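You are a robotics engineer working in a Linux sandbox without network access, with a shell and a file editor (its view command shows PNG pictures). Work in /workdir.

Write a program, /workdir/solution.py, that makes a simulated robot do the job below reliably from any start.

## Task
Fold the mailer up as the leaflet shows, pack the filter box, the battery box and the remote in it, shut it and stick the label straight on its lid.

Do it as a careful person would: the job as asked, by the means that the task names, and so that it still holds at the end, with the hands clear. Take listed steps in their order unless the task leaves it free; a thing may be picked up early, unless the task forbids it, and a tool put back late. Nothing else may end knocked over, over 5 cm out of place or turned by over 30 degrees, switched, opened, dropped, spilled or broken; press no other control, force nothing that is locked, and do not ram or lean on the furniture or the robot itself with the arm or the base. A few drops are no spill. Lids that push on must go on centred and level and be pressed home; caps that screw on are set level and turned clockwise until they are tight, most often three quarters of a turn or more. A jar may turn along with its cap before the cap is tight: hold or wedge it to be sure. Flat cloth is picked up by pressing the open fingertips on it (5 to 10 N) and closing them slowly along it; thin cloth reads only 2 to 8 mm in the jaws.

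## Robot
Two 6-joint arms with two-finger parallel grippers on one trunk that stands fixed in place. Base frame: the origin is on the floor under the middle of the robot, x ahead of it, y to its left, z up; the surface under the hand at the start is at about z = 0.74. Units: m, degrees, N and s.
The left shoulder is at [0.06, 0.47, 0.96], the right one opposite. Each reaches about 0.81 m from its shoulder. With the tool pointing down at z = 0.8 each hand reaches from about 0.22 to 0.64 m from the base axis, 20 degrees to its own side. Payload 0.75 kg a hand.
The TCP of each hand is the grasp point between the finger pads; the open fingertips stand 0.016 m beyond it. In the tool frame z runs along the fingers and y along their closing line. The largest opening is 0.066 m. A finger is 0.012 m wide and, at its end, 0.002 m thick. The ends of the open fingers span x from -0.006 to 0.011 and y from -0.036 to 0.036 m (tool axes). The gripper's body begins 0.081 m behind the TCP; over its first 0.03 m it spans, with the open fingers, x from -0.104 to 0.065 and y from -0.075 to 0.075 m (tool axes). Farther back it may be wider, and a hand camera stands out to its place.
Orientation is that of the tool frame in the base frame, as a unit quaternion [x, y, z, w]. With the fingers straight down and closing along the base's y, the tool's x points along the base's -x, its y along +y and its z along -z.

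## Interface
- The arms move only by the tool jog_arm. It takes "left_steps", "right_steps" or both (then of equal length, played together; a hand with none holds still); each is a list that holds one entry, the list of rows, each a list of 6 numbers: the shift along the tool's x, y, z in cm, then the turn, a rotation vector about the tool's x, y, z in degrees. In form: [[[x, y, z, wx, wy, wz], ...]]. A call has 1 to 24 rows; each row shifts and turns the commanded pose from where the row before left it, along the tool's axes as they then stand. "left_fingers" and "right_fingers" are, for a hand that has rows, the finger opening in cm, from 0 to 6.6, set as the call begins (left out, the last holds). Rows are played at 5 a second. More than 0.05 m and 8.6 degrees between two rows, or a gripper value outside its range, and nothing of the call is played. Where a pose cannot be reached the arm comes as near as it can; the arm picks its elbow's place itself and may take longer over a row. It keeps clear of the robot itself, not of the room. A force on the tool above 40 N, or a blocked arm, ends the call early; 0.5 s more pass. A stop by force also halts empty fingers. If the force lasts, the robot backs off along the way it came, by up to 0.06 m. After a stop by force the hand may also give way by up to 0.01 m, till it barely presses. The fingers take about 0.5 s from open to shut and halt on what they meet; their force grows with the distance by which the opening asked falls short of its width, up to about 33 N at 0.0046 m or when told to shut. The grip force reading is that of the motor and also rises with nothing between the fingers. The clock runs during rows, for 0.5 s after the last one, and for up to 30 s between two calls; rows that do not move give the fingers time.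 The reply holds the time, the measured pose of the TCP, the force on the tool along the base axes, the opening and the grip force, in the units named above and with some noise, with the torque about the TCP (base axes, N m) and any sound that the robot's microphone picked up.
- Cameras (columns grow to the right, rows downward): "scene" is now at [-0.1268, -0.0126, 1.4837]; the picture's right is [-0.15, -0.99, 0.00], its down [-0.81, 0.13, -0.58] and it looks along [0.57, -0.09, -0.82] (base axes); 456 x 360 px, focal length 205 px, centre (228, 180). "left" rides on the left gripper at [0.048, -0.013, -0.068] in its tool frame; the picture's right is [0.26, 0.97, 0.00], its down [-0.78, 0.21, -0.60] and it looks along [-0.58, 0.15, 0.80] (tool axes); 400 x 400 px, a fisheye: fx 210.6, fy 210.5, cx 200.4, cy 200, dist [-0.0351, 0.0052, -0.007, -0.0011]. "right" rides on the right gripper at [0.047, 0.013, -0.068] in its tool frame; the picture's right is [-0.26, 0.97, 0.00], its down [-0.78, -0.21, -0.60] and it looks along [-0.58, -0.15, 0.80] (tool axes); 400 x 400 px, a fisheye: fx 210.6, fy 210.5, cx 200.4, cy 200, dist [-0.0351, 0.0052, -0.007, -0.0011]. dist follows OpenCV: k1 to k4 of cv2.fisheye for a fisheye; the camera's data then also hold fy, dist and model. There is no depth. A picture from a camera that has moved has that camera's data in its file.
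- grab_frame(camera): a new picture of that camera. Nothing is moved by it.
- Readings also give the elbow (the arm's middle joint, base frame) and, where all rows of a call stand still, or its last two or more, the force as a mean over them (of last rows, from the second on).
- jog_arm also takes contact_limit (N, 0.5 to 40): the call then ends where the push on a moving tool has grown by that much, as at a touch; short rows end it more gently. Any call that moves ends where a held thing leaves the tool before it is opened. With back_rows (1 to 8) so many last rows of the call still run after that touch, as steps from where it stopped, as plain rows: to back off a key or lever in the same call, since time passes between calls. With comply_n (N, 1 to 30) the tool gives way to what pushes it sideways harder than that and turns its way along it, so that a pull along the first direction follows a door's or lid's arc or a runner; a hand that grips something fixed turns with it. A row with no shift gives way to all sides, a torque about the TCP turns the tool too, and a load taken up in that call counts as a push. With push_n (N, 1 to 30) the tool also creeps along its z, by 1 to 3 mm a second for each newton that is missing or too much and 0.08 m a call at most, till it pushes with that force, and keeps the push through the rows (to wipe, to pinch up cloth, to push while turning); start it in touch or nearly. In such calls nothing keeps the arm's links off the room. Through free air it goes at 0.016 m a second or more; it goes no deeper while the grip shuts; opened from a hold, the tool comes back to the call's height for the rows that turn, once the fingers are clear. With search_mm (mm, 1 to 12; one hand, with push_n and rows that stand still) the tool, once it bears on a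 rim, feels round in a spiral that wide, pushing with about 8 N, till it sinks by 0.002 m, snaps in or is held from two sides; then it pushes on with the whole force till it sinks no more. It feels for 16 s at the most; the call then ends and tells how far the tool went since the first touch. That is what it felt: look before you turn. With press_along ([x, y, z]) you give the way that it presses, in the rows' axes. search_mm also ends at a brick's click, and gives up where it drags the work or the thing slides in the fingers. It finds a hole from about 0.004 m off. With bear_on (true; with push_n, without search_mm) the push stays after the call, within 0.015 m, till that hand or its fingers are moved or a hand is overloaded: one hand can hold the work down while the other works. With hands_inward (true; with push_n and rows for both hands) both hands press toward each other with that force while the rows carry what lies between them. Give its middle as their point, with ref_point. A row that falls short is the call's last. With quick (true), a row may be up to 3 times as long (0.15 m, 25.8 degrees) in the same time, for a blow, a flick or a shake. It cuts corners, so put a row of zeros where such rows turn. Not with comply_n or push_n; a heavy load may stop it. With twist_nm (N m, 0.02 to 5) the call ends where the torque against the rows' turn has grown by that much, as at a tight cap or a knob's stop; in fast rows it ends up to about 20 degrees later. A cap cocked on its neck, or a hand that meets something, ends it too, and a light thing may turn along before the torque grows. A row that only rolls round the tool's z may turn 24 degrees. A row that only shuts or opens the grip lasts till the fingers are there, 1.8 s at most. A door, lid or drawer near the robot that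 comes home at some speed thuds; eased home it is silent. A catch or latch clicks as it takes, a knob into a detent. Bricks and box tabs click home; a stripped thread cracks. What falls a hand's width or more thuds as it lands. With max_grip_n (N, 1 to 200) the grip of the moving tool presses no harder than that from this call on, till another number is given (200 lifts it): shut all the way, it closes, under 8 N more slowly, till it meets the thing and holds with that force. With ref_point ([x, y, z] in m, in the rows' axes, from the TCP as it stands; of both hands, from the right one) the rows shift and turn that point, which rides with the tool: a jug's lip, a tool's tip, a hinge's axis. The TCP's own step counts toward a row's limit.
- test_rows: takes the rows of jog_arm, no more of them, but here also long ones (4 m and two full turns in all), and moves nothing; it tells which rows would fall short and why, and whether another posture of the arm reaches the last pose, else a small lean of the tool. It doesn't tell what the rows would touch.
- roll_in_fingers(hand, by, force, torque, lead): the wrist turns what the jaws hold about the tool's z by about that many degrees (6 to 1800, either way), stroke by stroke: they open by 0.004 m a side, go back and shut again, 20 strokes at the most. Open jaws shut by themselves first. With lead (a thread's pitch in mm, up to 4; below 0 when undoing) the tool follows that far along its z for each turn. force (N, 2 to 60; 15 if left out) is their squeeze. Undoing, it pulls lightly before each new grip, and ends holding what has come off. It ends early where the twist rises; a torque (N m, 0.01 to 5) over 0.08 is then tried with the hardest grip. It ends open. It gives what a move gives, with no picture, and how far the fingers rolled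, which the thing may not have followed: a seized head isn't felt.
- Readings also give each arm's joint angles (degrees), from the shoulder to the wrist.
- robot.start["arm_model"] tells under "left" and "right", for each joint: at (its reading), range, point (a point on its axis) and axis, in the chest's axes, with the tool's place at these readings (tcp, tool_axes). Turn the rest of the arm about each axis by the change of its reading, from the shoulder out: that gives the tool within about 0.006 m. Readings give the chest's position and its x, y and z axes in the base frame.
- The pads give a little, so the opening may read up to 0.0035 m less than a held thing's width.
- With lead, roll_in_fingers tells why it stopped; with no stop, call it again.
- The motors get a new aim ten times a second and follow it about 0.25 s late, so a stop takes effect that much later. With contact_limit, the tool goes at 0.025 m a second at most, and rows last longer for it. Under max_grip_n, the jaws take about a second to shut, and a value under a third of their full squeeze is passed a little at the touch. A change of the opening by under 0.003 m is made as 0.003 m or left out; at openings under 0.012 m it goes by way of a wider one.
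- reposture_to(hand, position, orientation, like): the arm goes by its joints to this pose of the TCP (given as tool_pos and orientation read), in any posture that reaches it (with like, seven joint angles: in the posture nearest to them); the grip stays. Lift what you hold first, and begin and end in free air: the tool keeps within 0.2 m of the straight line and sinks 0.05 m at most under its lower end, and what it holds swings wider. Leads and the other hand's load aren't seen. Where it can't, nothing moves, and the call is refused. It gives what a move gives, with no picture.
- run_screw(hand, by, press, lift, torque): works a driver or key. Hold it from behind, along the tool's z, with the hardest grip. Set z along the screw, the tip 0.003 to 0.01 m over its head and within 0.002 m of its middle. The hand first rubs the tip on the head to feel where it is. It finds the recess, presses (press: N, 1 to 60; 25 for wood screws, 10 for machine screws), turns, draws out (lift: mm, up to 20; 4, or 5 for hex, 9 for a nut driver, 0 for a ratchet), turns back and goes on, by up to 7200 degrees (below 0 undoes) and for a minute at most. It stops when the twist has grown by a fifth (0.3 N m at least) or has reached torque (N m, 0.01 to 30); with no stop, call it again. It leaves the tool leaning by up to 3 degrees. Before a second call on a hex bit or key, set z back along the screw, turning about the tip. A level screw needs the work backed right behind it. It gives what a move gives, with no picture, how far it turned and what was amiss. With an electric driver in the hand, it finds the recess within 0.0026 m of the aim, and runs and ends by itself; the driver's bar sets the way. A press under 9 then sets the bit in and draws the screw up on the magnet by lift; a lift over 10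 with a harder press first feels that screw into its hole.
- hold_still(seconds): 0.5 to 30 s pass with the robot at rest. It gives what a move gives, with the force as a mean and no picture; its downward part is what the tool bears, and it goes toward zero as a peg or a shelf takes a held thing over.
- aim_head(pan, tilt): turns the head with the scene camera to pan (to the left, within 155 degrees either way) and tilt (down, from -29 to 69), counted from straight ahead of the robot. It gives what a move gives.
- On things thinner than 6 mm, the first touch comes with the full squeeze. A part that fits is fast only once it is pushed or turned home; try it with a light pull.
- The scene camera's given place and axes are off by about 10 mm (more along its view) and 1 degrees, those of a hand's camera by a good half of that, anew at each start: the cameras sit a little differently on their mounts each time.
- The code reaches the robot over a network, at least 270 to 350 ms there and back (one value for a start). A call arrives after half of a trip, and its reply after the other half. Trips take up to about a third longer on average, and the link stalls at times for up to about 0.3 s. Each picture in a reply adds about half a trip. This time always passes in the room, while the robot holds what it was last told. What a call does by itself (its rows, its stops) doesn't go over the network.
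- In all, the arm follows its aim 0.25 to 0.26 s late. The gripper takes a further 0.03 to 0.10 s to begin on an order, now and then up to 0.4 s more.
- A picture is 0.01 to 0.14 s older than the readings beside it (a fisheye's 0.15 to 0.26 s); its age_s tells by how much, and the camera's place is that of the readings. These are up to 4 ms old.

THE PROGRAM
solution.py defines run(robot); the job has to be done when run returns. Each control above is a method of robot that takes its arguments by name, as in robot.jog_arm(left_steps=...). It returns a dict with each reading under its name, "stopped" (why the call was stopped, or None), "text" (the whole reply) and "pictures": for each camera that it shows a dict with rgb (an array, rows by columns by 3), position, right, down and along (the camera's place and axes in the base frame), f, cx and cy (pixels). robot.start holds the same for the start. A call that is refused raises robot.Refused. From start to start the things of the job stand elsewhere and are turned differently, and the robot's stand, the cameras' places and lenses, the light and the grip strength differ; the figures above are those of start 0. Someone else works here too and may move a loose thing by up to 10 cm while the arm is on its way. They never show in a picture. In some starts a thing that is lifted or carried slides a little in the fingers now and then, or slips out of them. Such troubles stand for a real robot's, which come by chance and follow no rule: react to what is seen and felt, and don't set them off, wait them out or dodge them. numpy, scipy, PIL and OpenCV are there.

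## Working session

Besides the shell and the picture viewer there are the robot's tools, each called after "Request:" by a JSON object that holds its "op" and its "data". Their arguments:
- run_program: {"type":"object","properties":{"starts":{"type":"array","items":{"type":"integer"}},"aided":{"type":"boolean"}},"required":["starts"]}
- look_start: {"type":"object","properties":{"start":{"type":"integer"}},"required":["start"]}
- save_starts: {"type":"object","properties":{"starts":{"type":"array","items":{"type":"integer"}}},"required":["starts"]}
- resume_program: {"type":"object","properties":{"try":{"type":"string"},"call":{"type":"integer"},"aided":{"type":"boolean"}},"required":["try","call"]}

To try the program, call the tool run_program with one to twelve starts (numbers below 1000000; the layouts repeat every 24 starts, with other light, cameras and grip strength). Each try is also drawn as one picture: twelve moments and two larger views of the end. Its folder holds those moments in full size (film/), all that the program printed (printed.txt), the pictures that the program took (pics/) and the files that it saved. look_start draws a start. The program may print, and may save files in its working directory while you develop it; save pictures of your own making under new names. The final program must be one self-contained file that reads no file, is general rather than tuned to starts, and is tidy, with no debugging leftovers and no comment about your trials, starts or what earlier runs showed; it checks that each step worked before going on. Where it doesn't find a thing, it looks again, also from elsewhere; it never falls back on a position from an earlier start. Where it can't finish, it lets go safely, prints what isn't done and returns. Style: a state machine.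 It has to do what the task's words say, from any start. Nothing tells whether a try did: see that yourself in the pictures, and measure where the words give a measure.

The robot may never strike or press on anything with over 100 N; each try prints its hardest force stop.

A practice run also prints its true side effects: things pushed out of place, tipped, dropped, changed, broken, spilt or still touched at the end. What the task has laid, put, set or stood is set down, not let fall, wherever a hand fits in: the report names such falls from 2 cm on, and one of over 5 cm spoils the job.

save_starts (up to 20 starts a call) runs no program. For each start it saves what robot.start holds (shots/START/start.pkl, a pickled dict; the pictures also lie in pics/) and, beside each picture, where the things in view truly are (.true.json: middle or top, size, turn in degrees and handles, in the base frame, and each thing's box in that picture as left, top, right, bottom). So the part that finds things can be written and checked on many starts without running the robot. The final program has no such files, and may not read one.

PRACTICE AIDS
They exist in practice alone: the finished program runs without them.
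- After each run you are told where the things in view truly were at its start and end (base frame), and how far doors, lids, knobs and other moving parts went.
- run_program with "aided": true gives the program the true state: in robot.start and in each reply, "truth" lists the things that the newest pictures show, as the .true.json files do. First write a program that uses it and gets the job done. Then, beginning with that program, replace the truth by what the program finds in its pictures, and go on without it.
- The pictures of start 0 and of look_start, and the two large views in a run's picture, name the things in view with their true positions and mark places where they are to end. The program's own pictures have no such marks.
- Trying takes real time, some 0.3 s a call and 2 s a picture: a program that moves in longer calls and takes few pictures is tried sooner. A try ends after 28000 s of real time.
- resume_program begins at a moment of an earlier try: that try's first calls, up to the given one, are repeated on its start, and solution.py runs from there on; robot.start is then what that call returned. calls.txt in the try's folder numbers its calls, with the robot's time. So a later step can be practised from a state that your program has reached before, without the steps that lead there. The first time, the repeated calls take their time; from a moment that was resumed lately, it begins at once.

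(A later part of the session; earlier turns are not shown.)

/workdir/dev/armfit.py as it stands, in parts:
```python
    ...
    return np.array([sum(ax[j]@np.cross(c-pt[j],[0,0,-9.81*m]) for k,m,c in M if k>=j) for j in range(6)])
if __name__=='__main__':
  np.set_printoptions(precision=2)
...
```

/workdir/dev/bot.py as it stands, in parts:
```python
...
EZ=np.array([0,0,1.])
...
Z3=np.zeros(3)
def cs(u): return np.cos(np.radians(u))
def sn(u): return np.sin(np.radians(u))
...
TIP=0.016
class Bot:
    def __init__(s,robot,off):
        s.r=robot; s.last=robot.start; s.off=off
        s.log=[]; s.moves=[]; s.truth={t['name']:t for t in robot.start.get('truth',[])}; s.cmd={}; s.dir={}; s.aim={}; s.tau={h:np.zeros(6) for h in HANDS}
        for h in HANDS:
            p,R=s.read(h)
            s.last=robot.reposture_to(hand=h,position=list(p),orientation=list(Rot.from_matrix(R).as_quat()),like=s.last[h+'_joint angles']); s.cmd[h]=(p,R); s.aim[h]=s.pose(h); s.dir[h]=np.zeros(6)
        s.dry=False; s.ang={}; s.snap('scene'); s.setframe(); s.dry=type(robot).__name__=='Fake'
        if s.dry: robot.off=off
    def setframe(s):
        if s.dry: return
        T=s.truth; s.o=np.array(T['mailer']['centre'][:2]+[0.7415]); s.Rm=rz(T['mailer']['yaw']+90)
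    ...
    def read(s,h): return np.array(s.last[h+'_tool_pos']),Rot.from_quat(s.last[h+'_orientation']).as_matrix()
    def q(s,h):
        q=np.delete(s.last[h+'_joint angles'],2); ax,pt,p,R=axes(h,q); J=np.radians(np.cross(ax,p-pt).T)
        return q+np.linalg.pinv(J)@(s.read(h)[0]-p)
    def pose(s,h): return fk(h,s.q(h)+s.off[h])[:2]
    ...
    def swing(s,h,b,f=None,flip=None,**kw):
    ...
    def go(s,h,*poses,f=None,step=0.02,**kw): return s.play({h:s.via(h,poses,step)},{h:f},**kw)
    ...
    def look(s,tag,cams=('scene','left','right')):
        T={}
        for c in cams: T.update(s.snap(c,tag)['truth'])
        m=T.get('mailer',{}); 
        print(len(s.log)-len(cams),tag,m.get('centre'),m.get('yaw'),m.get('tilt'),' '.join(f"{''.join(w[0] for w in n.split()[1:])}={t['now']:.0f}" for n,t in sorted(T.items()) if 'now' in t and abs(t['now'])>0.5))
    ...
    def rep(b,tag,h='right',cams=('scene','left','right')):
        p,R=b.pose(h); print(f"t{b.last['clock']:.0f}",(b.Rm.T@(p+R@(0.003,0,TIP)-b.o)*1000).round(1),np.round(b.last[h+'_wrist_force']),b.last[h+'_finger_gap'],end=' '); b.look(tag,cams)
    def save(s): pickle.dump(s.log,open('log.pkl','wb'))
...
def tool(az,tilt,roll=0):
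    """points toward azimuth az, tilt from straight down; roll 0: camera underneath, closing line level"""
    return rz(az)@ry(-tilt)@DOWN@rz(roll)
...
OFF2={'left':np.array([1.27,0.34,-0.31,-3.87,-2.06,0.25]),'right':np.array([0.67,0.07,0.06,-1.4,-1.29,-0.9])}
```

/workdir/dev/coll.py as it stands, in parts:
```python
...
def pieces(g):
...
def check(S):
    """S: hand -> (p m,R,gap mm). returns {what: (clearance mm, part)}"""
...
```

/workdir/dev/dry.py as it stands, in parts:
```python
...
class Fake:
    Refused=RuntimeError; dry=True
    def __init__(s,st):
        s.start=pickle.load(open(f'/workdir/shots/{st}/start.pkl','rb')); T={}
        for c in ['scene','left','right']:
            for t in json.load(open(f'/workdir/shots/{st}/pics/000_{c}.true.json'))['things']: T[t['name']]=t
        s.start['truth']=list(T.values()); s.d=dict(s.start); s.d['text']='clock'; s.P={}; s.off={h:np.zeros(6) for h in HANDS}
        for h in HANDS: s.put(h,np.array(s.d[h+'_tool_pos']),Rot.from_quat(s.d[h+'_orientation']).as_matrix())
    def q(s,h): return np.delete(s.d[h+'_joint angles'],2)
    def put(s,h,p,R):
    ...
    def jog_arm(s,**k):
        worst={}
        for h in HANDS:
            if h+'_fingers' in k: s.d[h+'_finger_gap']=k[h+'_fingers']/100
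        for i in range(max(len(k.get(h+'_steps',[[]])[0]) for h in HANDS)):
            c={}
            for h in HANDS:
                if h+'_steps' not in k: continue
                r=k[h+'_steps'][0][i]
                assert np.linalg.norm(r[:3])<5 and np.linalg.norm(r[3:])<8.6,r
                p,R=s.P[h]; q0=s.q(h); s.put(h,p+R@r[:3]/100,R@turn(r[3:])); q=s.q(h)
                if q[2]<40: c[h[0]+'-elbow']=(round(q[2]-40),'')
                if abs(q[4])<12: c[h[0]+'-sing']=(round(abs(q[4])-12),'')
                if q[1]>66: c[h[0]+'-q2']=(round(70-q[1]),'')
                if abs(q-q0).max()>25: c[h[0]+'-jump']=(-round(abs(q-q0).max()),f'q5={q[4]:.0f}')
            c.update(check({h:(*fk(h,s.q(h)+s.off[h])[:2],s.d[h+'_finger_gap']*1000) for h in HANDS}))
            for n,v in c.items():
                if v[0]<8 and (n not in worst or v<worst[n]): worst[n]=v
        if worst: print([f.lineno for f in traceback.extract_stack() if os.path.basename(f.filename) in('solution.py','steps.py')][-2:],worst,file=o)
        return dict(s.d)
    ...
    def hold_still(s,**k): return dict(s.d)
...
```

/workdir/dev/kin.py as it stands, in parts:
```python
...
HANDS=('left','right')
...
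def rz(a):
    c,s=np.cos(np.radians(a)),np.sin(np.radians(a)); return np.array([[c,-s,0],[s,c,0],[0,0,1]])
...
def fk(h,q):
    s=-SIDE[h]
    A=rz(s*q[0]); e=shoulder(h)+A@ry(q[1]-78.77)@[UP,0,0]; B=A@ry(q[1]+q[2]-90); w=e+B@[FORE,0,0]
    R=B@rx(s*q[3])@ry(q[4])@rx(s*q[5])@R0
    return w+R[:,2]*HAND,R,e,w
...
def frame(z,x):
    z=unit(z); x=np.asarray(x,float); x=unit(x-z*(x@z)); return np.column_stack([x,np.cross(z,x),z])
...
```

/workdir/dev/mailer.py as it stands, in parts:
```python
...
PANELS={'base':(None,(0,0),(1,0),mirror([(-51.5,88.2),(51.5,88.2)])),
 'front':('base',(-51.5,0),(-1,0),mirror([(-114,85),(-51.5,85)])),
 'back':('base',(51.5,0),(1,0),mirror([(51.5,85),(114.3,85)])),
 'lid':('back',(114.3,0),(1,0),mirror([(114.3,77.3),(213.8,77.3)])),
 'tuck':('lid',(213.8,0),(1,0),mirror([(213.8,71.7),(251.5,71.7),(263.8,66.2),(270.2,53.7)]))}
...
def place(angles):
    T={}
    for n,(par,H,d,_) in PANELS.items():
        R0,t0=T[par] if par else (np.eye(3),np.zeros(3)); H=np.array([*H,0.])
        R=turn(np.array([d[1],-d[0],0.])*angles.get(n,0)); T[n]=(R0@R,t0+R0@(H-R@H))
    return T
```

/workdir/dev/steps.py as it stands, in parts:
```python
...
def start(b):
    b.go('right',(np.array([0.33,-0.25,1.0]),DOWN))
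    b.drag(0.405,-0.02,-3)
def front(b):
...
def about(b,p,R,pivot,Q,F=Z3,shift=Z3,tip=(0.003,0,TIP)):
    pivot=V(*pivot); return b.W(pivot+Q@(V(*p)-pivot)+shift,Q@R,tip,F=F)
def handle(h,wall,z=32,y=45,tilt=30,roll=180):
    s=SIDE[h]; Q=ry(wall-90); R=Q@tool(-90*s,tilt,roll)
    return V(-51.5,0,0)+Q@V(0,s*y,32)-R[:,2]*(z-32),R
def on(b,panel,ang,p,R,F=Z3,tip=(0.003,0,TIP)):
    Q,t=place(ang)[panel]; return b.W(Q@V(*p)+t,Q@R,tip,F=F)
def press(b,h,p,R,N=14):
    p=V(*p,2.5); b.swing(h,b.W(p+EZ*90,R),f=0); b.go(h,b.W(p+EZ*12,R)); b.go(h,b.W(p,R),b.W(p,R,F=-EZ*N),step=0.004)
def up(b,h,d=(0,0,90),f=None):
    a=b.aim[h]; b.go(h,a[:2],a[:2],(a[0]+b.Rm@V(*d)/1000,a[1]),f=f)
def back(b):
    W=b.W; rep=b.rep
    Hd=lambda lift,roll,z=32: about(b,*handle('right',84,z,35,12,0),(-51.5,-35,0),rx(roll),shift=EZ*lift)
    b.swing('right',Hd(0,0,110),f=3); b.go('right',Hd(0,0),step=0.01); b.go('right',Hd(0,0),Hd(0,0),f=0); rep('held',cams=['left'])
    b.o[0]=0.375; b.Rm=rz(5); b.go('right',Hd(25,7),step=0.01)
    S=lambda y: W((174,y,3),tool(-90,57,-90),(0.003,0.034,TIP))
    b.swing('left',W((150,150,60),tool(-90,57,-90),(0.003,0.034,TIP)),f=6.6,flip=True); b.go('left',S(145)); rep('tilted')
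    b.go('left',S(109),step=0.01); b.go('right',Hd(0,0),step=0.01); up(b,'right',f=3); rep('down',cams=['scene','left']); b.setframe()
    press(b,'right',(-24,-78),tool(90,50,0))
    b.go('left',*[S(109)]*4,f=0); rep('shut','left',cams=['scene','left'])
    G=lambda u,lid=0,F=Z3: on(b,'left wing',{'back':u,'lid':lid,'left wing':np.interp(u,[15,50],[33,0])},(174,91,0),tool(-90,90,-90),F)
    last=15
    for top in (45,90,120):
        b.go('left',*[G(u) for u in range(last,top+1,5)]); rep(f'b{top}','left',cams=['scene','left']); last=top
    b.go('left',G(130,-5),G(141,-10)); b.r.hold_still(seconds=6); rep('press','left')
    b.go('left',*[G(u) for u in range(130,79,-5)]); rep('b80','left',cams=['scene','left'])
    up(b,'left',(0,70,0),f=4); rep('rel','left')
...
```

View /workdir/viz/a.png

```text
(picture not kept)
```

```bash
cd /workdir
cat >> dev/steps.py <<'E'
def ears(b,h):
    W=b.W; s=SIDE[h]; R=tool(-90*s,42,-90*s)
    for k in (-1,1):
        P=lambda u,z=14: W((k*(53+33*cs(u)+5*sn(u)),s*(85+33*sn(u)-5*cs(u)),z),R)
        P=lambda u,z=14: W((k*(53-33*sn(u)+5*cs(u)),s*(85+33*cs(u)+5*sn(u)),z),R)
        if k<0: b.swing(h,W((k*75,s*170,80),R),f=0)
        else: b.go(h,W((k*75,s*170,60),R))
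        b.go(h,W((k*75,s*150,25),R),P(-25))
        b.go(h,*[P(u) for u in range(-10,91,10)]); b.rep('e90',h,[h])
        b.go(h,*[P(u) for u in range(100,151,10)]); b.r.hold_still(seconds=5); b.rep('e150',h,[h])
        b.go(h,W((0,s*50,20),R),W((0,s*70,80),R),W((0,s*150,80),R)); b.rep('rel',h,[h])
def other(h): return 'left' if h=='right' else 'right'
def side(b,h):
    W=b.W; s=SIDE[h]; o=other(h); rep=lambda t: b.rep(t,h,[h,o])
    Hd=lambda lift,roll,z=32: about(b,*handle(o,84,z,35,12,0),(-51.5,-35*s,0),rx(roll*s),shift=EZ*lift)
    b.swing(o,Hd(0,0,110),f=3); b.go(o,Hd(0,0),step=0.01); b.go(o,Hd(0,0),Hd(0,0),f=0)
    b.go(o,Hd(12,4),step=0.01)
    R=tool(-90*s,42,-90*s)
    b.swing(h,W((0,s*235,70),R),f=0); b.go(h,W((0,s*235,10),R)); rep('tilted')
    b.go(h,W((0,s*200,3),R),step=0.01); b.go(o,Hd(0,0),step=0.01); up(b,o,f=3)
    press(b,o,(0,-s*35),tool(90*s,40,90*s)); rep('held')
    A=lambda u: W((0,s*(88.2+112*cs(u)+3*sn(u)),112*sn(u)-3*cs(u)),R)
    b.go(h,*[A(u) for u in range(5,46,5)]); rep('a45'); b.go(h,*[A(u) for u in range(50,91,5)]); rep('a90')
    B=lambda u: W((0,s*(88.2-49*sn(u)+3*cs(u)),63+49*cs(u)+3*sn(u)),R)
    b.go(h,*[B(u) for u in range(10,51,10)]); rep('b50'); b.go(h,*[B(u) for u in range(60,101,10)]); b.r.hold_still(seconds=4); rep('b100')
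    b.go(h,*[B(u) for u in range(90,-1,-10)],W((0,s*150,140),R)); rep('rel')
E
cat > solution.py <<'E'
import sys; sys.path.insert(0,'/workdir/dev')
from steps import *
def run(robot):
    sys.stdout=open("out.txt","w",buffering=1)
    b=Bot(robot,OFF2)
    try:
        if b.dry: start(b); front(b); back(b)
        up(b,'right',(0,0,10)); press(b,'right',(0,-35),tool(90,40,90))
        ears(b,'left'); up(b,'right'); b.look('x',['left']); b.setframe(); side(b,'left')
    finally: b.save()
E
python dev/dry.py 2 | grep -v '^\[[0-9]*, \(5.\|6[012]\|4[35]\)\]'
```

```text
[7, 6] {'r-elbow': (-13, '')}
[9, 68] {'l-sing': (-9, '')}
[9, 68] {'l-sing': (-12, '')}
[9, 81] {'l-items': (-14, 'f+')}
[9, 82] {'l-items': (-12, 'f+')}
[9, 82] {'l-items': (-6, 'f+')}
[9, 85] {'l-items': (3, 'f+')}
dry ok
```

Request:
{"op": "resume_program", "data": {"try": "024_start2", "call": 116, "aided": true}}

```text
start 2: the program crashed; ended at 241 s after 11 calls; force stops 1, the hardest at 40 N; side effects: spares mailer front is still touched; spares mailer right dust is still touched; picture: runs/025_start2/film.png
truly, at the start (base frame, m): mailer middle [0.347, 0.01, 0.741], turned -69.0 degrees; filter box middle [0.444, 0.343, 0.756], turned 108.0 degrees; mailer inside top [0.351, 0.011, 0.743], turned -69.0 degrees; battery box middle [0.368, 0.319, 0.756], turned 115.0 degrees; remote middle [0.518, 0.367, 0.756], turned 102.0 degrees; label middle [0.389, -0.322, 0.815], turned -76.0 degrees; order board middle [0.449, 0.345, 0.744], turned 108.0 degrees; mailer left lid wing middle [0.465, 0.162, 0.741], turned to 0.0 degrees (shut 90.0, open 0.0); mailer left back ear middle [0.385, 0.139, 0.741], turned to 0.0 degrees (shut 90.0, open 0.0); mailer front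 wall middle [0.27, -0.02, 0.741], turned to 0.0 degrees (shut 90.0, open 0.0); mailer left inner wall middle [0.28, 0.186, 0.741], turned to -0.0 degrees (shut 90.0, open 0.0); mailer left front ear middle [0.233, 0.081, 0.741], turned to -0.0 degrees (shut 90.0, open 0.0); mailer left wall top middle [0.292, 0.154, 0.741], turned to -0.0 degrees (shut 90.0, open 0.0); mailer right front ear middle [0.309, -0.12, 0.741], turned to -0.0 degrees (shut 90.0, open 0.0); mailer left outer wall middle [0.304, 0.122, 0.741], turned to -0.0 degrees (shut 90.0, open 0.0); mailer right outer wall middle [0.39, -0.102, 0.741], turned to -0.0 degrees (shut 90.0, open 0.0)
truly, at the end (base frame, m): mailer middle [0.375, 0.0, 0.752], turned -111.0 degrees; filter box middle [0.444, 0.343, 0.756], turned 108.0 degrees; mailer inside top [0.379, -0.002, 0.753], turned -111.0 degrees; battery box middle [0.368, 0.319, 0.756], turned 115.0 degrees; remote middle [0.518, 0.367, 0.756], turned 102.0 degrees; label middle [0.389, -0.322, 0.815], turned -76.0 degrees; mailer right back ear middle [0.405, -0.127, 0.761], turned to -1.4 degrees (shut 90.0, open 0.0); mailer left front ear middle [0.373, 0.116, 0.792], turned to 0.3 degrees (shut 90.0, open 0.0); mailer right outer wall middle [0.332, -0.112, 0.753], turned to 1.3 degrees (shut 90.0, open 0.0); mailer back wall middle [0.445, -0.027, 0.762], turned to 51.7 degrees (shut 90.0, open 0.0); mailer front wall middle [0.335, 0.015, 0.793], turned to 91.3 degrees (shut 90.0, open 0.0); mailer left outer wall middle [0.419, 0.112, 0.753], turned to 1.2 degrees (shut 90.0, open 0.0); mailer right wall top middle [0.32, -0.145, 0.753], turned to 1.0 degrees (shut 90.0, open 0.0); mailer right lid wing middle [0.472, -0.144, 0.807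], turned to -17.2 degrees (shut 90.0, open 0.0); mailer left wall top middle [0.431, 0.144, 0.753], turned to -0.2 degrees (shut 90.0, open 0.0); mailer right front ear middle [0.295, -0.085, 0.792], turned to -1.1 degrees (shut 90.0, open 0.0)
truly, parts that move: mailer left lid wing turns from 90 (shut) to 0 (open) degrees: 0 at the start, 0 to 30.7 on the way, 9.5 at the end; mailer left back ear turns from 90 (shut) to 0 (open) degrees: 0 at the start, 0 to 0 on the way, 0 at the end; mailer front wall turns from 90 (shut) to 0 (open) degrees: 0 at the start, 0 to 91.3 on the way, 91.3 at the end; mailer left inner wall turns from 90 (shut) to 0 (open) degrees: -0 at the start, -0.1 to -0 on the way, -0.1 at the end; mailer left front ear turns from 90 (shut) to 0 (open) degrees: -0 at the start, -1.1 to 0.3 on the way, 0.3 at the end; mailer left wall top turns from 90 (shut) to 0 (open) degrees: -0 at the start, -0.2 to -0 on the way, -0.2 at the end; mailer right front ear turns from 90 (shut) to 0 (open) degrees: -0 at the start, -1.1 to -0 on the way, -1.1 at the end; mailer left outer wall turns from 90 (shut) to 0 (open) degrees: -0 at the start, -0.1 to 1.2 on the way, 1.2 at the end
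Traceback (most recent call last):
  File "solution.py", line 9, in run
    ears(b,'left'); up(b,'right'); b.look('x',['left']); b.setframe(); side(b,'left')
    ~~~~^^^^^^^^^^
  File "/workdir/dev/steps.py", line 71, in ears
    b.go(h,*[P(u) for u in range(-10,91,10)]); b.rep('e90',h,[h])
    ~~~~^^^^^^^^^^^^^^^^^^^^^^^^^^^^^^^^^^^^^
  File "/workdir/dev/bot.py", line 88, in go
    def go(s,h,*poses,f=None,step=0.02,**kw): return s.play({h:s.via(h,poses,step)},{h:f},**kw)
                                                     ~~~~~~^^^^^^^^^^^^^^^^^^^^^^^^^^^^^^^^^^^^
  File "/workdir/dev/bot.py", line 61, in play
    raise Exception('stopped')
Exception: stopped
```

```bash
cd /workdir && dev/o
```

```text
   ! ['stops so far: 1, the hardest at 40 N', 'stopped in row 12 (left hand): the force on the tool passed its limit at 40 N (the readings are from after the stop); the commanded pose is now the measured one']
127 240.9 s jog_arm
```

```bash
cd /workdir && tail -12 runs/025_start2/calls.txt
```

```text
116 212.6 s grab_frame
117 213.8 s reposture_to
118 214.8 s reposture_to
119 215.1 s grab_frame
120 216.9 s jog_arm
121 221.9 s jog_arm
122 223.8 s jog_arm
123 226.6 s jog_arm
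124 232.5 s jog_arm
125 235.5 s jog_arm
126 237.5 s jog_arm
127 240.9 s jog_arm
```

View /workdir/runs/025_start2/film.png

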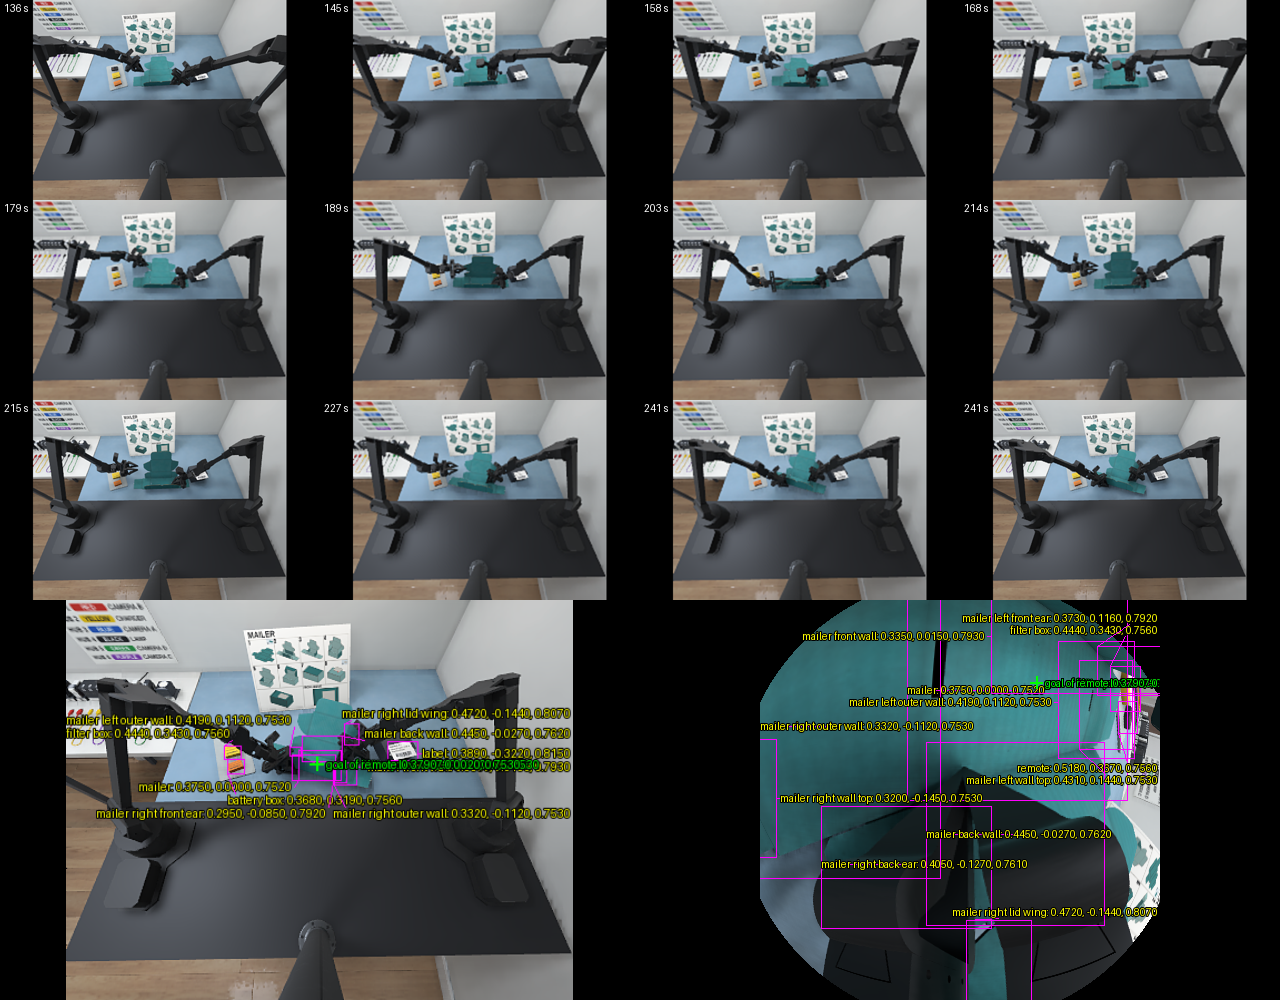

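```bash
cd /workdir && cat >> dev/coll.py <<'E'
from mailer import PANELS,place
import cv2
def _pts(poly):
    P=np.array(poly,np.float32); g=[(x,y) for x in np.arange(P[:,0].min(),P[:,0].max(),10) for y in np.arange(P[:,1].min(),P[:,1].max(),10) if cv2.pointPolygonTest(P,(float(x),float(y)),False)>0]
    e=[np.linspace(a,c,int(np.linalg.norm(a-c)/6)+2) for a,c in zip(P,np.roll(P,1,0))]
    X=np.vstack(e+([g] if g else [])); return np.c_[X,np.zeros(len(X))]
PTS={n:_pts(v[3]) for n,v in PANELS.items()}
def check_box(S,b):
    o={}; T=place(b.ang)
    for pn,X in PTS.items():
        if any(k in pn for k in b.free): continue
        Q,t=T[pn]; X=(X@Q.T+t)
        if X[:,2].max()<5: continue
        X=X@b.Rm.T+b.o*1000
        for h,(p,R,g) in S.items():
            Y=(X-p*1000)@R
            for n,(_,eq,_) in pieces(round(g)).items():
                d=(Y@eq[:,:3].T+eq[:,3]).max(1).min(); k=f'{h[0]}:{pn}'
                if d<8 and (k not in o or d<o[k][0]): o[k]=(round(float(d)),n)
    return o
E
python - <<'E'
s=open('dev/dry.py').read()
s=s.replace("c.update(check({h:(*fk(h,s.q(h)+s.off[h])[:2],s.d[h+'_finger_gap']*1000) for h in HANDS}))","S={h:(*fk(h,s.q(h)+s.off[h])[:2],s.d[h+'_finger_gap']*1000) for h in HANDS}\n            if s.bot.mute: continue\n            c.update(check(S)); c.update(check_box(S,s.bot)); c={k:v for k,v in c.items() if 'items' not in k and 'feeder' not in k}")
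open('dev/dry.py','w').write(s)
s=open('dev/bot.py').read()
s=s.replace("if s.dry: robot.off=off","s.free=(); s.mute=False\n        if s.dry: robot.off=off; robot.bot=s")
open('dev/bot.py','w').write(s)
s=open('dev/steps.py').read()
i=s.index("    G=lambda u,lid=0"); j=s.index("def ears")
s=s[:i]+'''    b.free=('back','lid','wing','tuck')
    p,R=b.pose('left'); t=b.Rm.T@(p+R@(0.003,0,TIP)-b.o)*1000; gy=77.3+(t[1]-77.3)/cs(33); gx=51.5+np.hypot(t[0]-51.5,t[2]-(t[1]-77.3)*0.65); print('grasp',gx,gy)
    G=lambda u,lid=0,F=Z3: on(b,'left wing',{'back':u,'lid':lid,'left wing':np.interp(u,[15,50],[33,0])},(gx,gy,0),tool(-90,90,-90),F)
    b.go('left',*[G(u) for u in range(15,111,5)]); rep('b110','left',cams=['scene','left'])
    b.go('left',*[G(110+31*t,-45*t) for t in np.linspace(0,1,8)]); rep('b141','left',cams=['scene','left'])
    b.go('left',*[G(143,-l,F=-EZ*6) for l in range(45,81,5)]); b.r.hold_still(seconds=6); rep('press','left')
    b.go('left',*[G(141-57*t,-80+33*t) for t in np.linspace(0,1,12)]); rep('b84','left',cams=['scene','left'])
    up(b,'left',(0,70,0),f=4); rep('rel','left'); b.ang.update(back=84,lid=-47); b.free=()
'''+s[j:]
s=s.replace("def back(b):\n    W=b.W; rep=b.rep","def back(b):\n    W=b.W; rep=b.rep; b.ang['front']=84")
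s=s.replace("press(b,'right',(-24,-78),tool(90,50,0))","press(b,'right',(-20,-45),tool(80,40,-90))")
s=s.replace("R=tool(-90*s,42,-90*s)\n    for k","R=tool(-90*s,42,90*s); b.free=(h+' front',h+' back')\n    for k")
s=s.replace("b.rep('rel',h,[h])\n","b.rep('rel',h,[h])\n    b.ang.update({h+' front ear':88,h+' back ear':88}); b.free=()\n")
s=s.replace("R=tool(-90*s,42,-90*s)","R=tool(-90*s,42,90*s)").replace("tool(90*s,40,90*s)","tool(80*s,40,-90*s)").replace("press(b,o,(0,-s*35)","press(b,o,(-10,-s*45)")
open('dev/steps.py','w').write(s)
E
cat > solution.py <<'E'
import sys; sys.path.insert(0,'/workdir/dev')
from steps import *
def run(robot):
    sys.stdout=open("out.txt","w",buffering=1)
    b=Bot(robot,OFF2)
    try:
        if b.dry: b.mute=True; start(b); front(b); b.mute=False
        back(b); b.setframe()
        ears(b,'left'); up(b,'right'); b.look('x',['left']); b.setframe(); side(b,'left')
    finally: b.save()
E
python dev/dry.py 2
```

```text
[8, 49] {'r:front': (-3, 'f+')}
[8, 52] {'l-sing': (-11, '')}
[8, 53] {'r:front': (-3, 'f+')}
[54, 43] {'r:front': (3, 'f+'), 'r:right front ear': (1, 'f+')}
[54, 43] {'r:front': (-1, 'f+'), 'r:right front ear': (-5, 'f+')}
[8, 55] {'r:front': (-1, 'f+'), 'r:right front ear': (-5, 'f+')}
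[8, 59] {'r:front': (-1, 'f+'), 'r:right front ear': (-5, 'f+')}
[8, 59] {'r:front': (-1, 'f+'), 'r:right front ear': (-5, 'f+')}
[8, 60] {'r:front': (-1, 'f+'), 'r:right front ear': (-5, 'f+')}
[8, 61] {'r:front': (-1, 'f+'), 'r:right front ear': (-5, 'f+')}
[8, 62] {'r:front': (-1, 'f+'), 'r:right front ear': (-5, 'f+')}
[63, 45] {'r:front': (-1, 'f+'), 'r:right front ear': (-5, 'f+')}
[9, 69] {'r:front': (-1, 'f+'), 'r:right front ear': (-5, 'f+')}
[9, 69] {'r:front': (-1, 'f+'), 'r:right front ear': (-5, 'f+'), 'l-sing': (-11, '')}
[9, 69] {'r:front': (-1, 'f+'), 'r:right front ear': (-5, 'f+')}
[9, 71] {'r:front': (-1, 'f+'), 'r:right front ear': (-5, 'f+'), 'l-plate': (-13, 'brk')}
[9, 72] {'l-plate': (-13, 'brk'), 'r:front': (-1, 'f+'), 'r:right front ear': (-5, 'f+')}
[9, 73] {'r:front': (-1, 'f+'), 'r:right front ear': (-5, 'f+'), 'l:front': (2, 'f+')}
[9, 74] {'l:front': (5, 'f-'), 'r:front': (-1, 'f+'), 'r:right front ear': (-5, 'f+')}
[9, 70] {'r:front': (-1, 'f+'), 'r:right front ear': (-5, 'f+')}
[9, 71] {'r:front': (-1, 'f+'), 'r:right front ear': (-5, 'f+'), 'l:left wing': (5, 'f+')}
[9, 72] {'r:front': (-1, 'f+'), 'l:left wing': (-6, 'f+'), 'r:right front ear': (-5, 'f+')}
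[9, 73] {'r:front': (-1, 'f+'), 'r:right front ear': (-5, 'f+'), 'l:left wing': (-7, 'cam'), 'l:back': (3, 'f+'), 'l:lid': (4, 'f+')}
[9, 74] {'r:front': (-1, 'f+'), 'l:back': (3, 'f-'), 'l:lid': (4, 'f-'), 'l:left wing': (1, 'cam'), 'r:right front ear': (-5, 'f+')}
[9, 45] {'r:front': (0, 'f+'), 'r:right front ear': (-2, 'f+')}
[9, 80] {'r:front': (-3, 'f+')}
[9, 81] {'r:front': (0, 'f+')}
[9, 83] {'r:front': (4, 'f+')}
[9, 83] {'r:front': (4, 'f+')}
[9, 84] {'r:front': (4, 'f+')}
[9, 84] {'r:front': (-3, 'f+')}
[85, 43] {'r-sing': (-11, '')}
[85, 43] {'r:right front ear': (3, 'rail')}
[9, 87] {'r:right front ear': (3, 'rail')}
[9, 87] {'r:right front ear': (3, 'rail')}
['dry.py:44', 'solution.py:9', 'steps.py:89', 'bot.py:89', 'bot.py:43'] Exception('limit left [ 42.104  22.65  109.22   63.587  30.567 175.354]')
```

```bash
cd /workdir && python - <<'E'
s=open('dev/steps.py').read()
i=s.index("def ears"); j=s.index("def other")
s=s[:i]+'''def ears(b,h):
    W=b.W; s=SIDE[h]; b.free=(h+' front',h+' back')
    for k in (-1,1):
        R=lambda u: tool(s*(-90+k*25*max(u,0)/150),42,0)
        P=lambda u,z=14: W((k*(53-33*sn(u)+5*cs(u)),s*(85+33*cs(u)+5*sn(u)),z),R(u))
        if k<0: b.swing(h,W((k*75,s*170,80),R(0)),f=0)
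        else: b.go(h,W((k*75,s*170,60),R(0)))
        b.go(h,W((k*75,s*150,25),R(0)),P(-25))
        b.go(h,*[P(u) for u in range(-10,91,10)]); b.rep('e90',h,[h])
        b.go(h,*[P(u) for u in range(100,151,10)]); b.r.hold_still(seconds=5); b.rep('e150',h,[h])
        b.go(h,W((0,s*50,20),R(0)),W((0,s*70,80),R(0)),W((0,s*150,80),R(0))); b.rep('rel',h,[h])
    b.ang.update({h+' front ear':88,h+' back ear':88}); b.free=()
'''+s[j:]
s=s.replace("(-20,-45),tool(80,40,-90)","(-8,-55),tool(90,35,0)").replace("R=tool(-90*s,42,90*s)","R=tool(-80*s,42,0)").replace("(-10,-s*45),tool(80*s,40,-90*s)","(-8,-s*55),tool(90*s,35,0)")
open('dev/steps.py','w').write(s)
s=open('dev/dry.py').read()
s=s.replace("        if worst: print","        worst={k:v for k,v in worst.items() if s.seen.get(k)!=v}; s.seen.update(worst)\n        if worst: print").replace("dry=True","dry=True; seen={}")
open('dev/dry.py','w').write(s)
E
python dev/dry.py 2
```

```text
[8, 49] {'r:front': (-3, 'f+')}
[8, 52] {'l-sing': (-11, '')}
[9, 69] {'r:right wing': (6, 'rail')}
[9, 69] {'l-sing': (-12, '')}
[9, 73] {'l:left wing': (1, 'rail')}
[9, 71] {'l:left wing': (4, 'f+')}
[9, 72] {'l:left wing': (-9, 'f+')}
[9, 73] {'l-sing': (-1, '')}
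[9, 74] {'l-sing': (0, ''), 'l:left wing': (4, 'rail')}
[9, 81] {'r:front': (0, 'f+')}
[9, 83] {'r:front': (4, 'f+')}
[9, 84] {'r:front': (-3, 'f+')}
[85, 43] {'r:right wing': (4, 'rail')}
[9, 87] {'r:right wing': (6, 'rail')}
dry ok
```

Request:
{"op": "resume_program", "data": {"try": "021_start2", "call": 69, "aided": true}}

```text
start 2: the program crashed; ended at 282 s after 76 calls; force stops 1, the hardest at 40 N; side effects: spares mailer front is still touched; spares mailer left inner is still touched; picture: runs/026_start2/film.png
truly, at the start (base frame, m): mailer middle [0.347, 0.01, 0.741], turned -69.0 degrees; filter box middle [0.444, 0.343, 0.756], turned 108.0 degrees; mailer inside top [0.351, 0.011, 0.743], turned -69.0 degrees; battery box middle [0.368, 0.319, 0.756], turned 115.0 degrees; remote middle [0.518, 0.367, 0.756], turned 102.0 degrees; label middle [0.389, -0.322, 0.815], turned -76.0 degrees; order board middle [0.449, 0.345, 0.744], turned 108.0 degrees; mailer left lid wing middle [0.465, 0.162, 0.741], turned to 0.0 degrees (shut 90.0, open 0.0); mailer left back ear middle [0.385, 0.139, 0.741], turned to 0.0 degrees (shut 90.0, open 0.0); mailer front wall middle [0.27, -0.02, 0.741], turned to 0.0 degrees (shut 90.0, open 0.0); mailer left inner wall middle [0.28, 0.186, 0.741], turned to -0.0 degrees (shut 90.0, open 0.0); mailer left front ear middle [0.233, 0.081, 0.741], turned to -0.0 degrees (shut 90.0, open 0.0); mailer left wall top middle [0.292, 0.154, 0.741], turned to -0.0 degrees (shut 90.0, open 0.0); mailer right front ear middle [0.309, -0.12, 0.741], turned to -0.0 degrees (shut 90.0, open 0.0); mailer left outer wall middle [0.304, 0.122, 0.741], turned to -0.0 degrees (shut 90.0, open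 0.0); mailer right outer wall middle [0.39, -0.102, 0.741], turned to -0.0 degrees (shut 90.0, open 0.0)
truly, at the end (base frame, m): mailer middle [0.391, -0.034, 0.742], turned -104.0 degrees; filter box middle [0.444, 0.343, 0.756], turned 108.0 degrees; mailer inside top [0.395, -0.035, 0.743], turned -104.0 degrees; battery box middle [0.368, 0.319, 0.756], turned 115.0 degrees; remote middle [0.518, 0.367, 0.756], turned 102.0 degrees; label middle [0.389, -0.322, 0.815], turned -76.0 degrees; mailer left inner wall middle [0.438, 0.148, 0.752], turned to 5.0 degrees (shut 90.0, open 0.0); mailer front wall middle [0.338, -0.02, 0.773], turned to 84.9 degrees (shut 90.0, open 0.0); mailer right front ear middle [0.311, -0.124, 0.771], turned to -1.3 degrees (shut 90.0, open 0.0); mailer right outer wall middle [0.361, -0.15, 0.742], turned to 0.5 degrees (shut 90.0, open 0.0); mailer left outer wall middle [0.421, 0.082, 0.743], turned to 2.4 degrees (shut 90.0, open 0.0); mailer left front ear middle [0.365, 0.084, 0.771], turned to -1.4 degrees (shut 90.0, open 0.0); mailer right wall top middle [0.352, -0.184, 0.742], turned to 0.3 degrees (shut 90.0, open 0.0); mailer back wall middle [0.461, -0.052, 0.765], turned to 49.0 degrees (shut 90.0, open 0.0); mailer right back ear middle [0.433, -0.156, 0.764], turned to 1.0 degrees (shut 90.0, open 0.0); mailer left back ear middle [0.486, 0.053, 0.764], turned to 0.0 degrees (shut 90.0, open 0.0)
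truly, parts that move: mailer left lid wing turns from 90 (shut) to 0 (open) degrees: 0 at the start, -2.8 to 34.2 on the way, 6.2 at the end; mailer left back ear turns from 90 (shut) to 0 (open) degrees: 0 at the start, 0 to 0 on the way, 0 at the end; mailer front wall turns from 90 (shut) to 0 (open) degrees: 0 at the start, 0 to 107.2 on the way, 84.9 at the end; mailer left inner wall turns from 90 (shut) to 0 (open) degrees: -0 at the start, -0.1 to 8.1 on the way, 5 at the end; mailer left front ear turns from 90 (shut) to 0 (open) degrees: -0 at the start, -9.5 to 9.4 on the way, -1.4 at the end; mailer left wall top turns from 90 (shut) to 0 (open) degrees: -0 at the start, -0.2 to 7.4 on the way, 5.4 at the end; mailer right front ear turns from 90 (shut) to 0 (open) degrees: -0 at the start, -1.3 to -0 on the way, -1.3 at the end; mailer left outer wall turns from 90 (shut) to 0 (open) degrees: -0 at the start, -1 to 2.9 on the way, 2.4 at the end
Traceback (most recent call last):
  File "solution.py", line 9, in run
    ears(b,'left'); up(b,'right'); b.look('x',['left']); b.setframe(); side(b,'left')
                                                                       ~~~~^^^^^^^^^^
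  File "/workdir/dev/steps.py", line 84, in side
    b.go(h,W((0,s*200,3),R),step=0.01); b.go(o,Hd(0,0),step=0.01); up(b,o,f=3)
                                        ~~~~^^^^^^^^^^^^^^^^^^^^^
  File "/workdir/dev/bot.py", line 89, in go
    def go(s,h,*poses,f=None,step=0.02,**kw): return s.play({h:s.via(h,poses,step)},{h:f},**kw)
                                                     ~~~~~~^^^^^^^^^^^^^^^^^^^^^^^^^^^^^^^^^^^^
  File "/workdir/dev/bot.py", line 62, in play
    raise Exception('stopped')
Exception: stopped
```

```bash
cd /workdir && dev/o
```

```text
t150 [-55.4 -34.7  31.1] [ 9. 11.  6.] 0.0017 1 held [0.402, -0.019, 0.742] -88.0 0 fw=84 lfe=-1
t161 [-56.2 -39.1  56.3] [ 7.  7. -5.] 0.0017 2 tilted [0.372, -0.02, 0.768] -87.0 8 fw=81 lfe=-1 rfe=-1 row=1
t168 [-53.6 -35.6 119.7] [-2. -2. -8.] 0.0299 5 down [0.374, -0.02, 0.744] -87.0 2 fw=84 lfe=-1 llw=3 rfe=-1 row=1
t178 [175.3  95.8  25.2] [-16.  10.   4.] 0.002 7 shut [0.377, -0.021, 0.742] -90.0 0 bw=5 fw=84 llw=34 l=-3 rbe=1 rfe=-1 row=1
grasp 175.95351018132163 99.34129919450416
t188 [ 28.  109.8 116.9] [ 14.   5. -11.] 0.0023 9 b110 [0.366, -0.018, 0.746] -83.0 3 bw=90 fw=84 llw=2 l=18 rbe=1 rfe=-1 rlw=-53 row=3
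t192 [ 17.7 110.6 110.2] [-5. 22. 13.] 0.0023 11 b141 [0.365, -0.022, 0.742] -81.0 0 bw=101 fw=84 rbe=1 rfe=-1 rlw=-54 row=1
t196 [ 46.7 110.1 102.3] [-10.  19.  18.] 0.0017 13 press [0.368, -0.024, 0.741] -83.0 0 bw=107 fw=84 llw=-3 l=-43 rbe=1 rfe=-1 rlw=-40 row=1
t208 [109.8 105.5  95.4] [-13.  10.   6.] 0.002 16 b84 [0.372, -0.024, 0.744] -85.0 2 bw=72 fw=84 llw=-1 l=-32 rbe=1 rfe=-1 row=2
t211 [107.1 170.2  97.6] [ 11.  -4. -12.] 0.04 18 rel [0.372, -0.024, 0.741] -85.0 0 bw=57 fw=84 llw=6 rbe=1 rfe=-1 row=1
t227 [-22.5  93.1  12.5] [-12.  10.   8.] 0.0 21 e90 [0.386, -0.027, 0.742] -95.0 0 bw=55 fw=107 lfe=9 low=-1 lwt=1 rbe=1 rfe=-1
t230 [-33.3  60.6  12.2] [-11.   9.   6.] 0.0 22 e150 [0.39, -0.029, 0.741] -100.0 0 bw=55 fw=107 lfe=6 lwt=1 rbe=1 rfe=-1
t240 [  0.2 150.4  79.2] [10. -8. -9.] 0.0 23 rel [0.393, -0.029, 0.741] -102.0 0 bw=55 fw=84 lfe=3 lwt=1 rbe=1 rfe=-1 rlw=-29
t248 [19.  92.9 12.9] [-5.  9.  7.] 0.0 24 e90 [0.391, -0.028, 0.741] -101.0 0 bw=55 fw=60 lfe=-9 lwt=1 rbe=1 rfe=-1
t250 [31.1 60.1 13.9] [-5. 10.  8.] 0.0 25 e150 [0.391, -0.028, 0.741] -101.0 0 bw=55 fw=64 lfe=-2 lwt=1 rbe=1 rfe=-1
t261 [ -1.4 150.1  78.4] [10. -8. -8.] 0.0 26 rel [0.391, -0.028, 0.741] -101.0 0 bw=55 fw=67 lfe=-2 lwt=1 rbe=1 rfe=-1 rlw=-29
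27 x [0.39, -0.027, 0.741] -101.0 0 bw=54 fw=67 lfe=-2 lwt=1 l=-21 rbe=1 rfe=-1 rlw=-29
t277 [ -1.6 235.6  10.7] [-9.  4.  7.] 0.0 28 tilted [0.39, -0.022, 0.75] -103.0 5 bw=49 fw=81 lfe=-1 lwt=1 rbe=1 rfe=-1 row=3
   ! ['stops so far: 1, the hardest at 40 N', 'stopped in row 3 (right hand): the force on the tool passed its limit at 40 N (the readings are from after the stop); the commanded pose is now the measured one']
145 281.6 s jog_arm
```

```bash
cd /workdir
cat > dev/lay.py <<'E'
import json,cv2,numpy as np,sys
sys.path.insert(0,'/workdir/dev')
from mailer import *
def layout(st):
    T={}
    for c in ['scene','left','right']:
        for t in json.load(open(f'/workdir/shots/{st}/pics/000_{c}.true.json'))['things']: T[t['name']]=t
    return T
def rect(t): return (np.array([[1,1],[1,-1],[-1,-1],[-1,1]])*t['size'][:2]/2)@rz(t['yaw'])[:2,:2].T+t['centre'][:2]
if __name__=='__main__':
    ims=[]
    for st in range(24):
        T=layout(st); im=np.full((180,330,3),255,np.uint8); px=lambda P: np.int32(np.c_[(0.52-P[:,1])*300,(0.72-P[:,0])*300]*8)
        for x in (0.185,0.4): cv2.polylines(im,[px(np.array([[x,-1],[x,1]]))],0,(190,190,190),1,16,3)
        cv2.polylines(im,[px(np.array([[0,0],[1,0.]]))],0,(190,190,190),1,16,3)
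        for s in (1,-1): cv2.circle(im,tuple(map(int,px(np.array([[.06,.47*s]]))[0])),int(.575*2400),(255,180,180),1,16,3)
        m=T['mailer']
        for n,v in PANELS.items(): cv2.polylines(im,[px(np.array(v[3])/1000@rz(m['yaw']+90)[:2,:2].T+m['centre'][:2])],1,(130,130,0),1,16,3)
        for n in ['order board','filter box','battery box','remote','label']:
            if n in T: cv2.polylines(im,[px(rect(T[n]))],1,(0,0,200),1,16,3)
        cv2.putText(im,str(st),(3,15),0,.5,(0,0,0)); im[-1]=0; im[:,-1]=0; ims.append(im)
    cv2.imwrite('/workdir/viz/a.png',np.vstack([np.hstack(ims[i:i+4]) for i in range(0,24,4)]))
E
python dev/lay.py
```

```text
(no output)
```

View /workdir/viz/a.png

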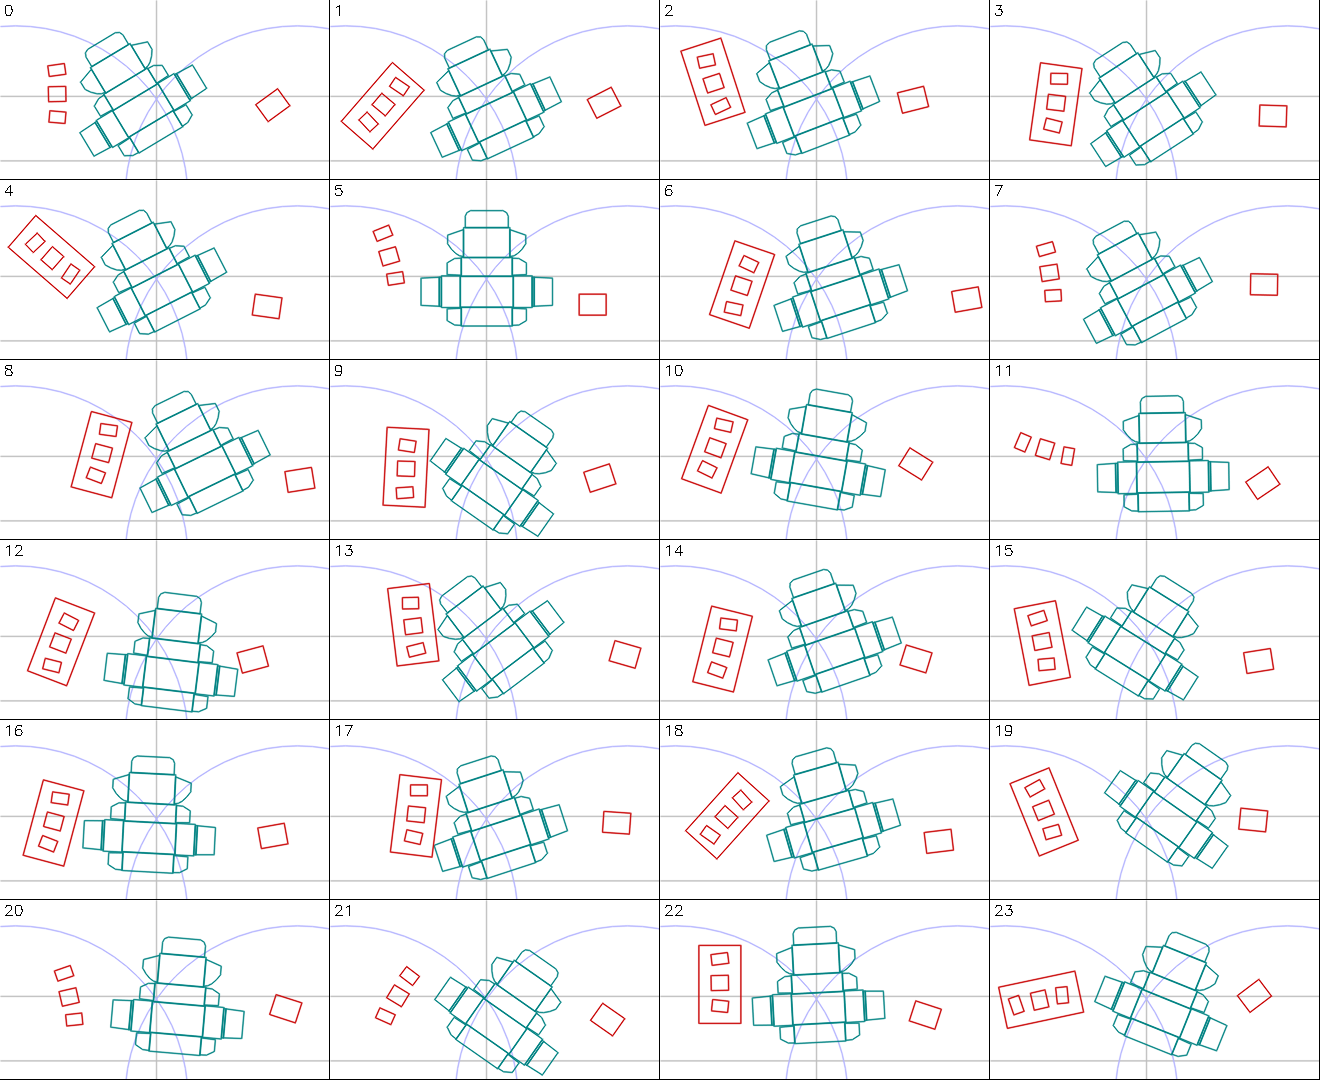

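```bash
cd /workdir && python - <<'E'
s=open('dev/steps.py').read()
i=s.index("def ears"); j=s.index("def other")
s=s[:i]+'''def ears(b,h):
    W=b.W; s=SIDE[h]
    for k,wall in ((-1,'front'),(1,'back')):
        n=f'{h} {wall} ear'; b.free=(n,)
        P=lambda u,r=88: on(b,n,{**b.ang,wall:np.interp(u,[0,30],[b.ang[wall],78]),n:u},(k*r,s*118,0),frame((-k,0,0),(0,-k*s,0)))
        b.swing(h,P(0,150),f=3); b.go(h,P(0),step=0.01); b.go(h,P(0),P(0),f=0.5); b.rep('in',h,[h])
        b.go(h,*[P(u) for u in range(5,91,5)]); b.rep('e90',h,[h])
        b.go(h,*[P(u) for u in range(95,156,5)]); b.r.hold_still(seconds=5); b.rep('e155',h,[h])
        b.go(h,*[P(u) for u in range(150,89,-5)]); b.go(h,P(90),P(90,150),f=1.5); b.rep('rel',h,[h]); b.ang[n]=88
    b.free=()
'''+s[j:]
s=s.replace("b.go(h,W((0,s*200,3),R),step=0.01); b.go(o,Hd(0,0),step=0.01)","b.go(h,W((0,s*205,3),R),step=0.01); b.go(o,Hd(5,3),step=0.01)")
open('dev/steps.py','w').write(s)
E
cat > solution.py <<'E'
import sys; sys.path.insert(0,'/workdir/dev')
from steps import *
def run(robot):
    sys.stdout=open("out.txt","w",buffering=1)
    b=Bot(robot,OFF2)
    try:
        if b.dry: b.mute=True; start(b); front(b); back(b); b.mute=False
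        b.ang.update(front=84,back=57,lid=-21)
        up(b,'right',(0,0,10)); press(b,'right',(-8,-60),tool(90,40,0))
        ears(b,'left'); up(b,'right'); up(b,'left',(0,100,30)); b.look('x',['left']); b.setframe(); side(b,'left')
    finally: b.save()
E
python dev/dry.py 2; grep -n ' 21[0-9]\.' runs/026_start2/calls.txt
```

```text
[10, 69] {'l-sing': (-11, '')}
[10, 71] {'l:front': (-5, 'f+')}
['dry.py:45', 'solution.py:10', 'steps.py:69', 'bot.py:71'] Exception('unreachable [0.478 0.11  0.838]')
111:111 211.0 s jog_arm
112:112 211.3 s grab_frame
113:113 211.7 s grab_frame
114:114 212.2 s grab_frame
115:115 218.0 s jog_arm
```

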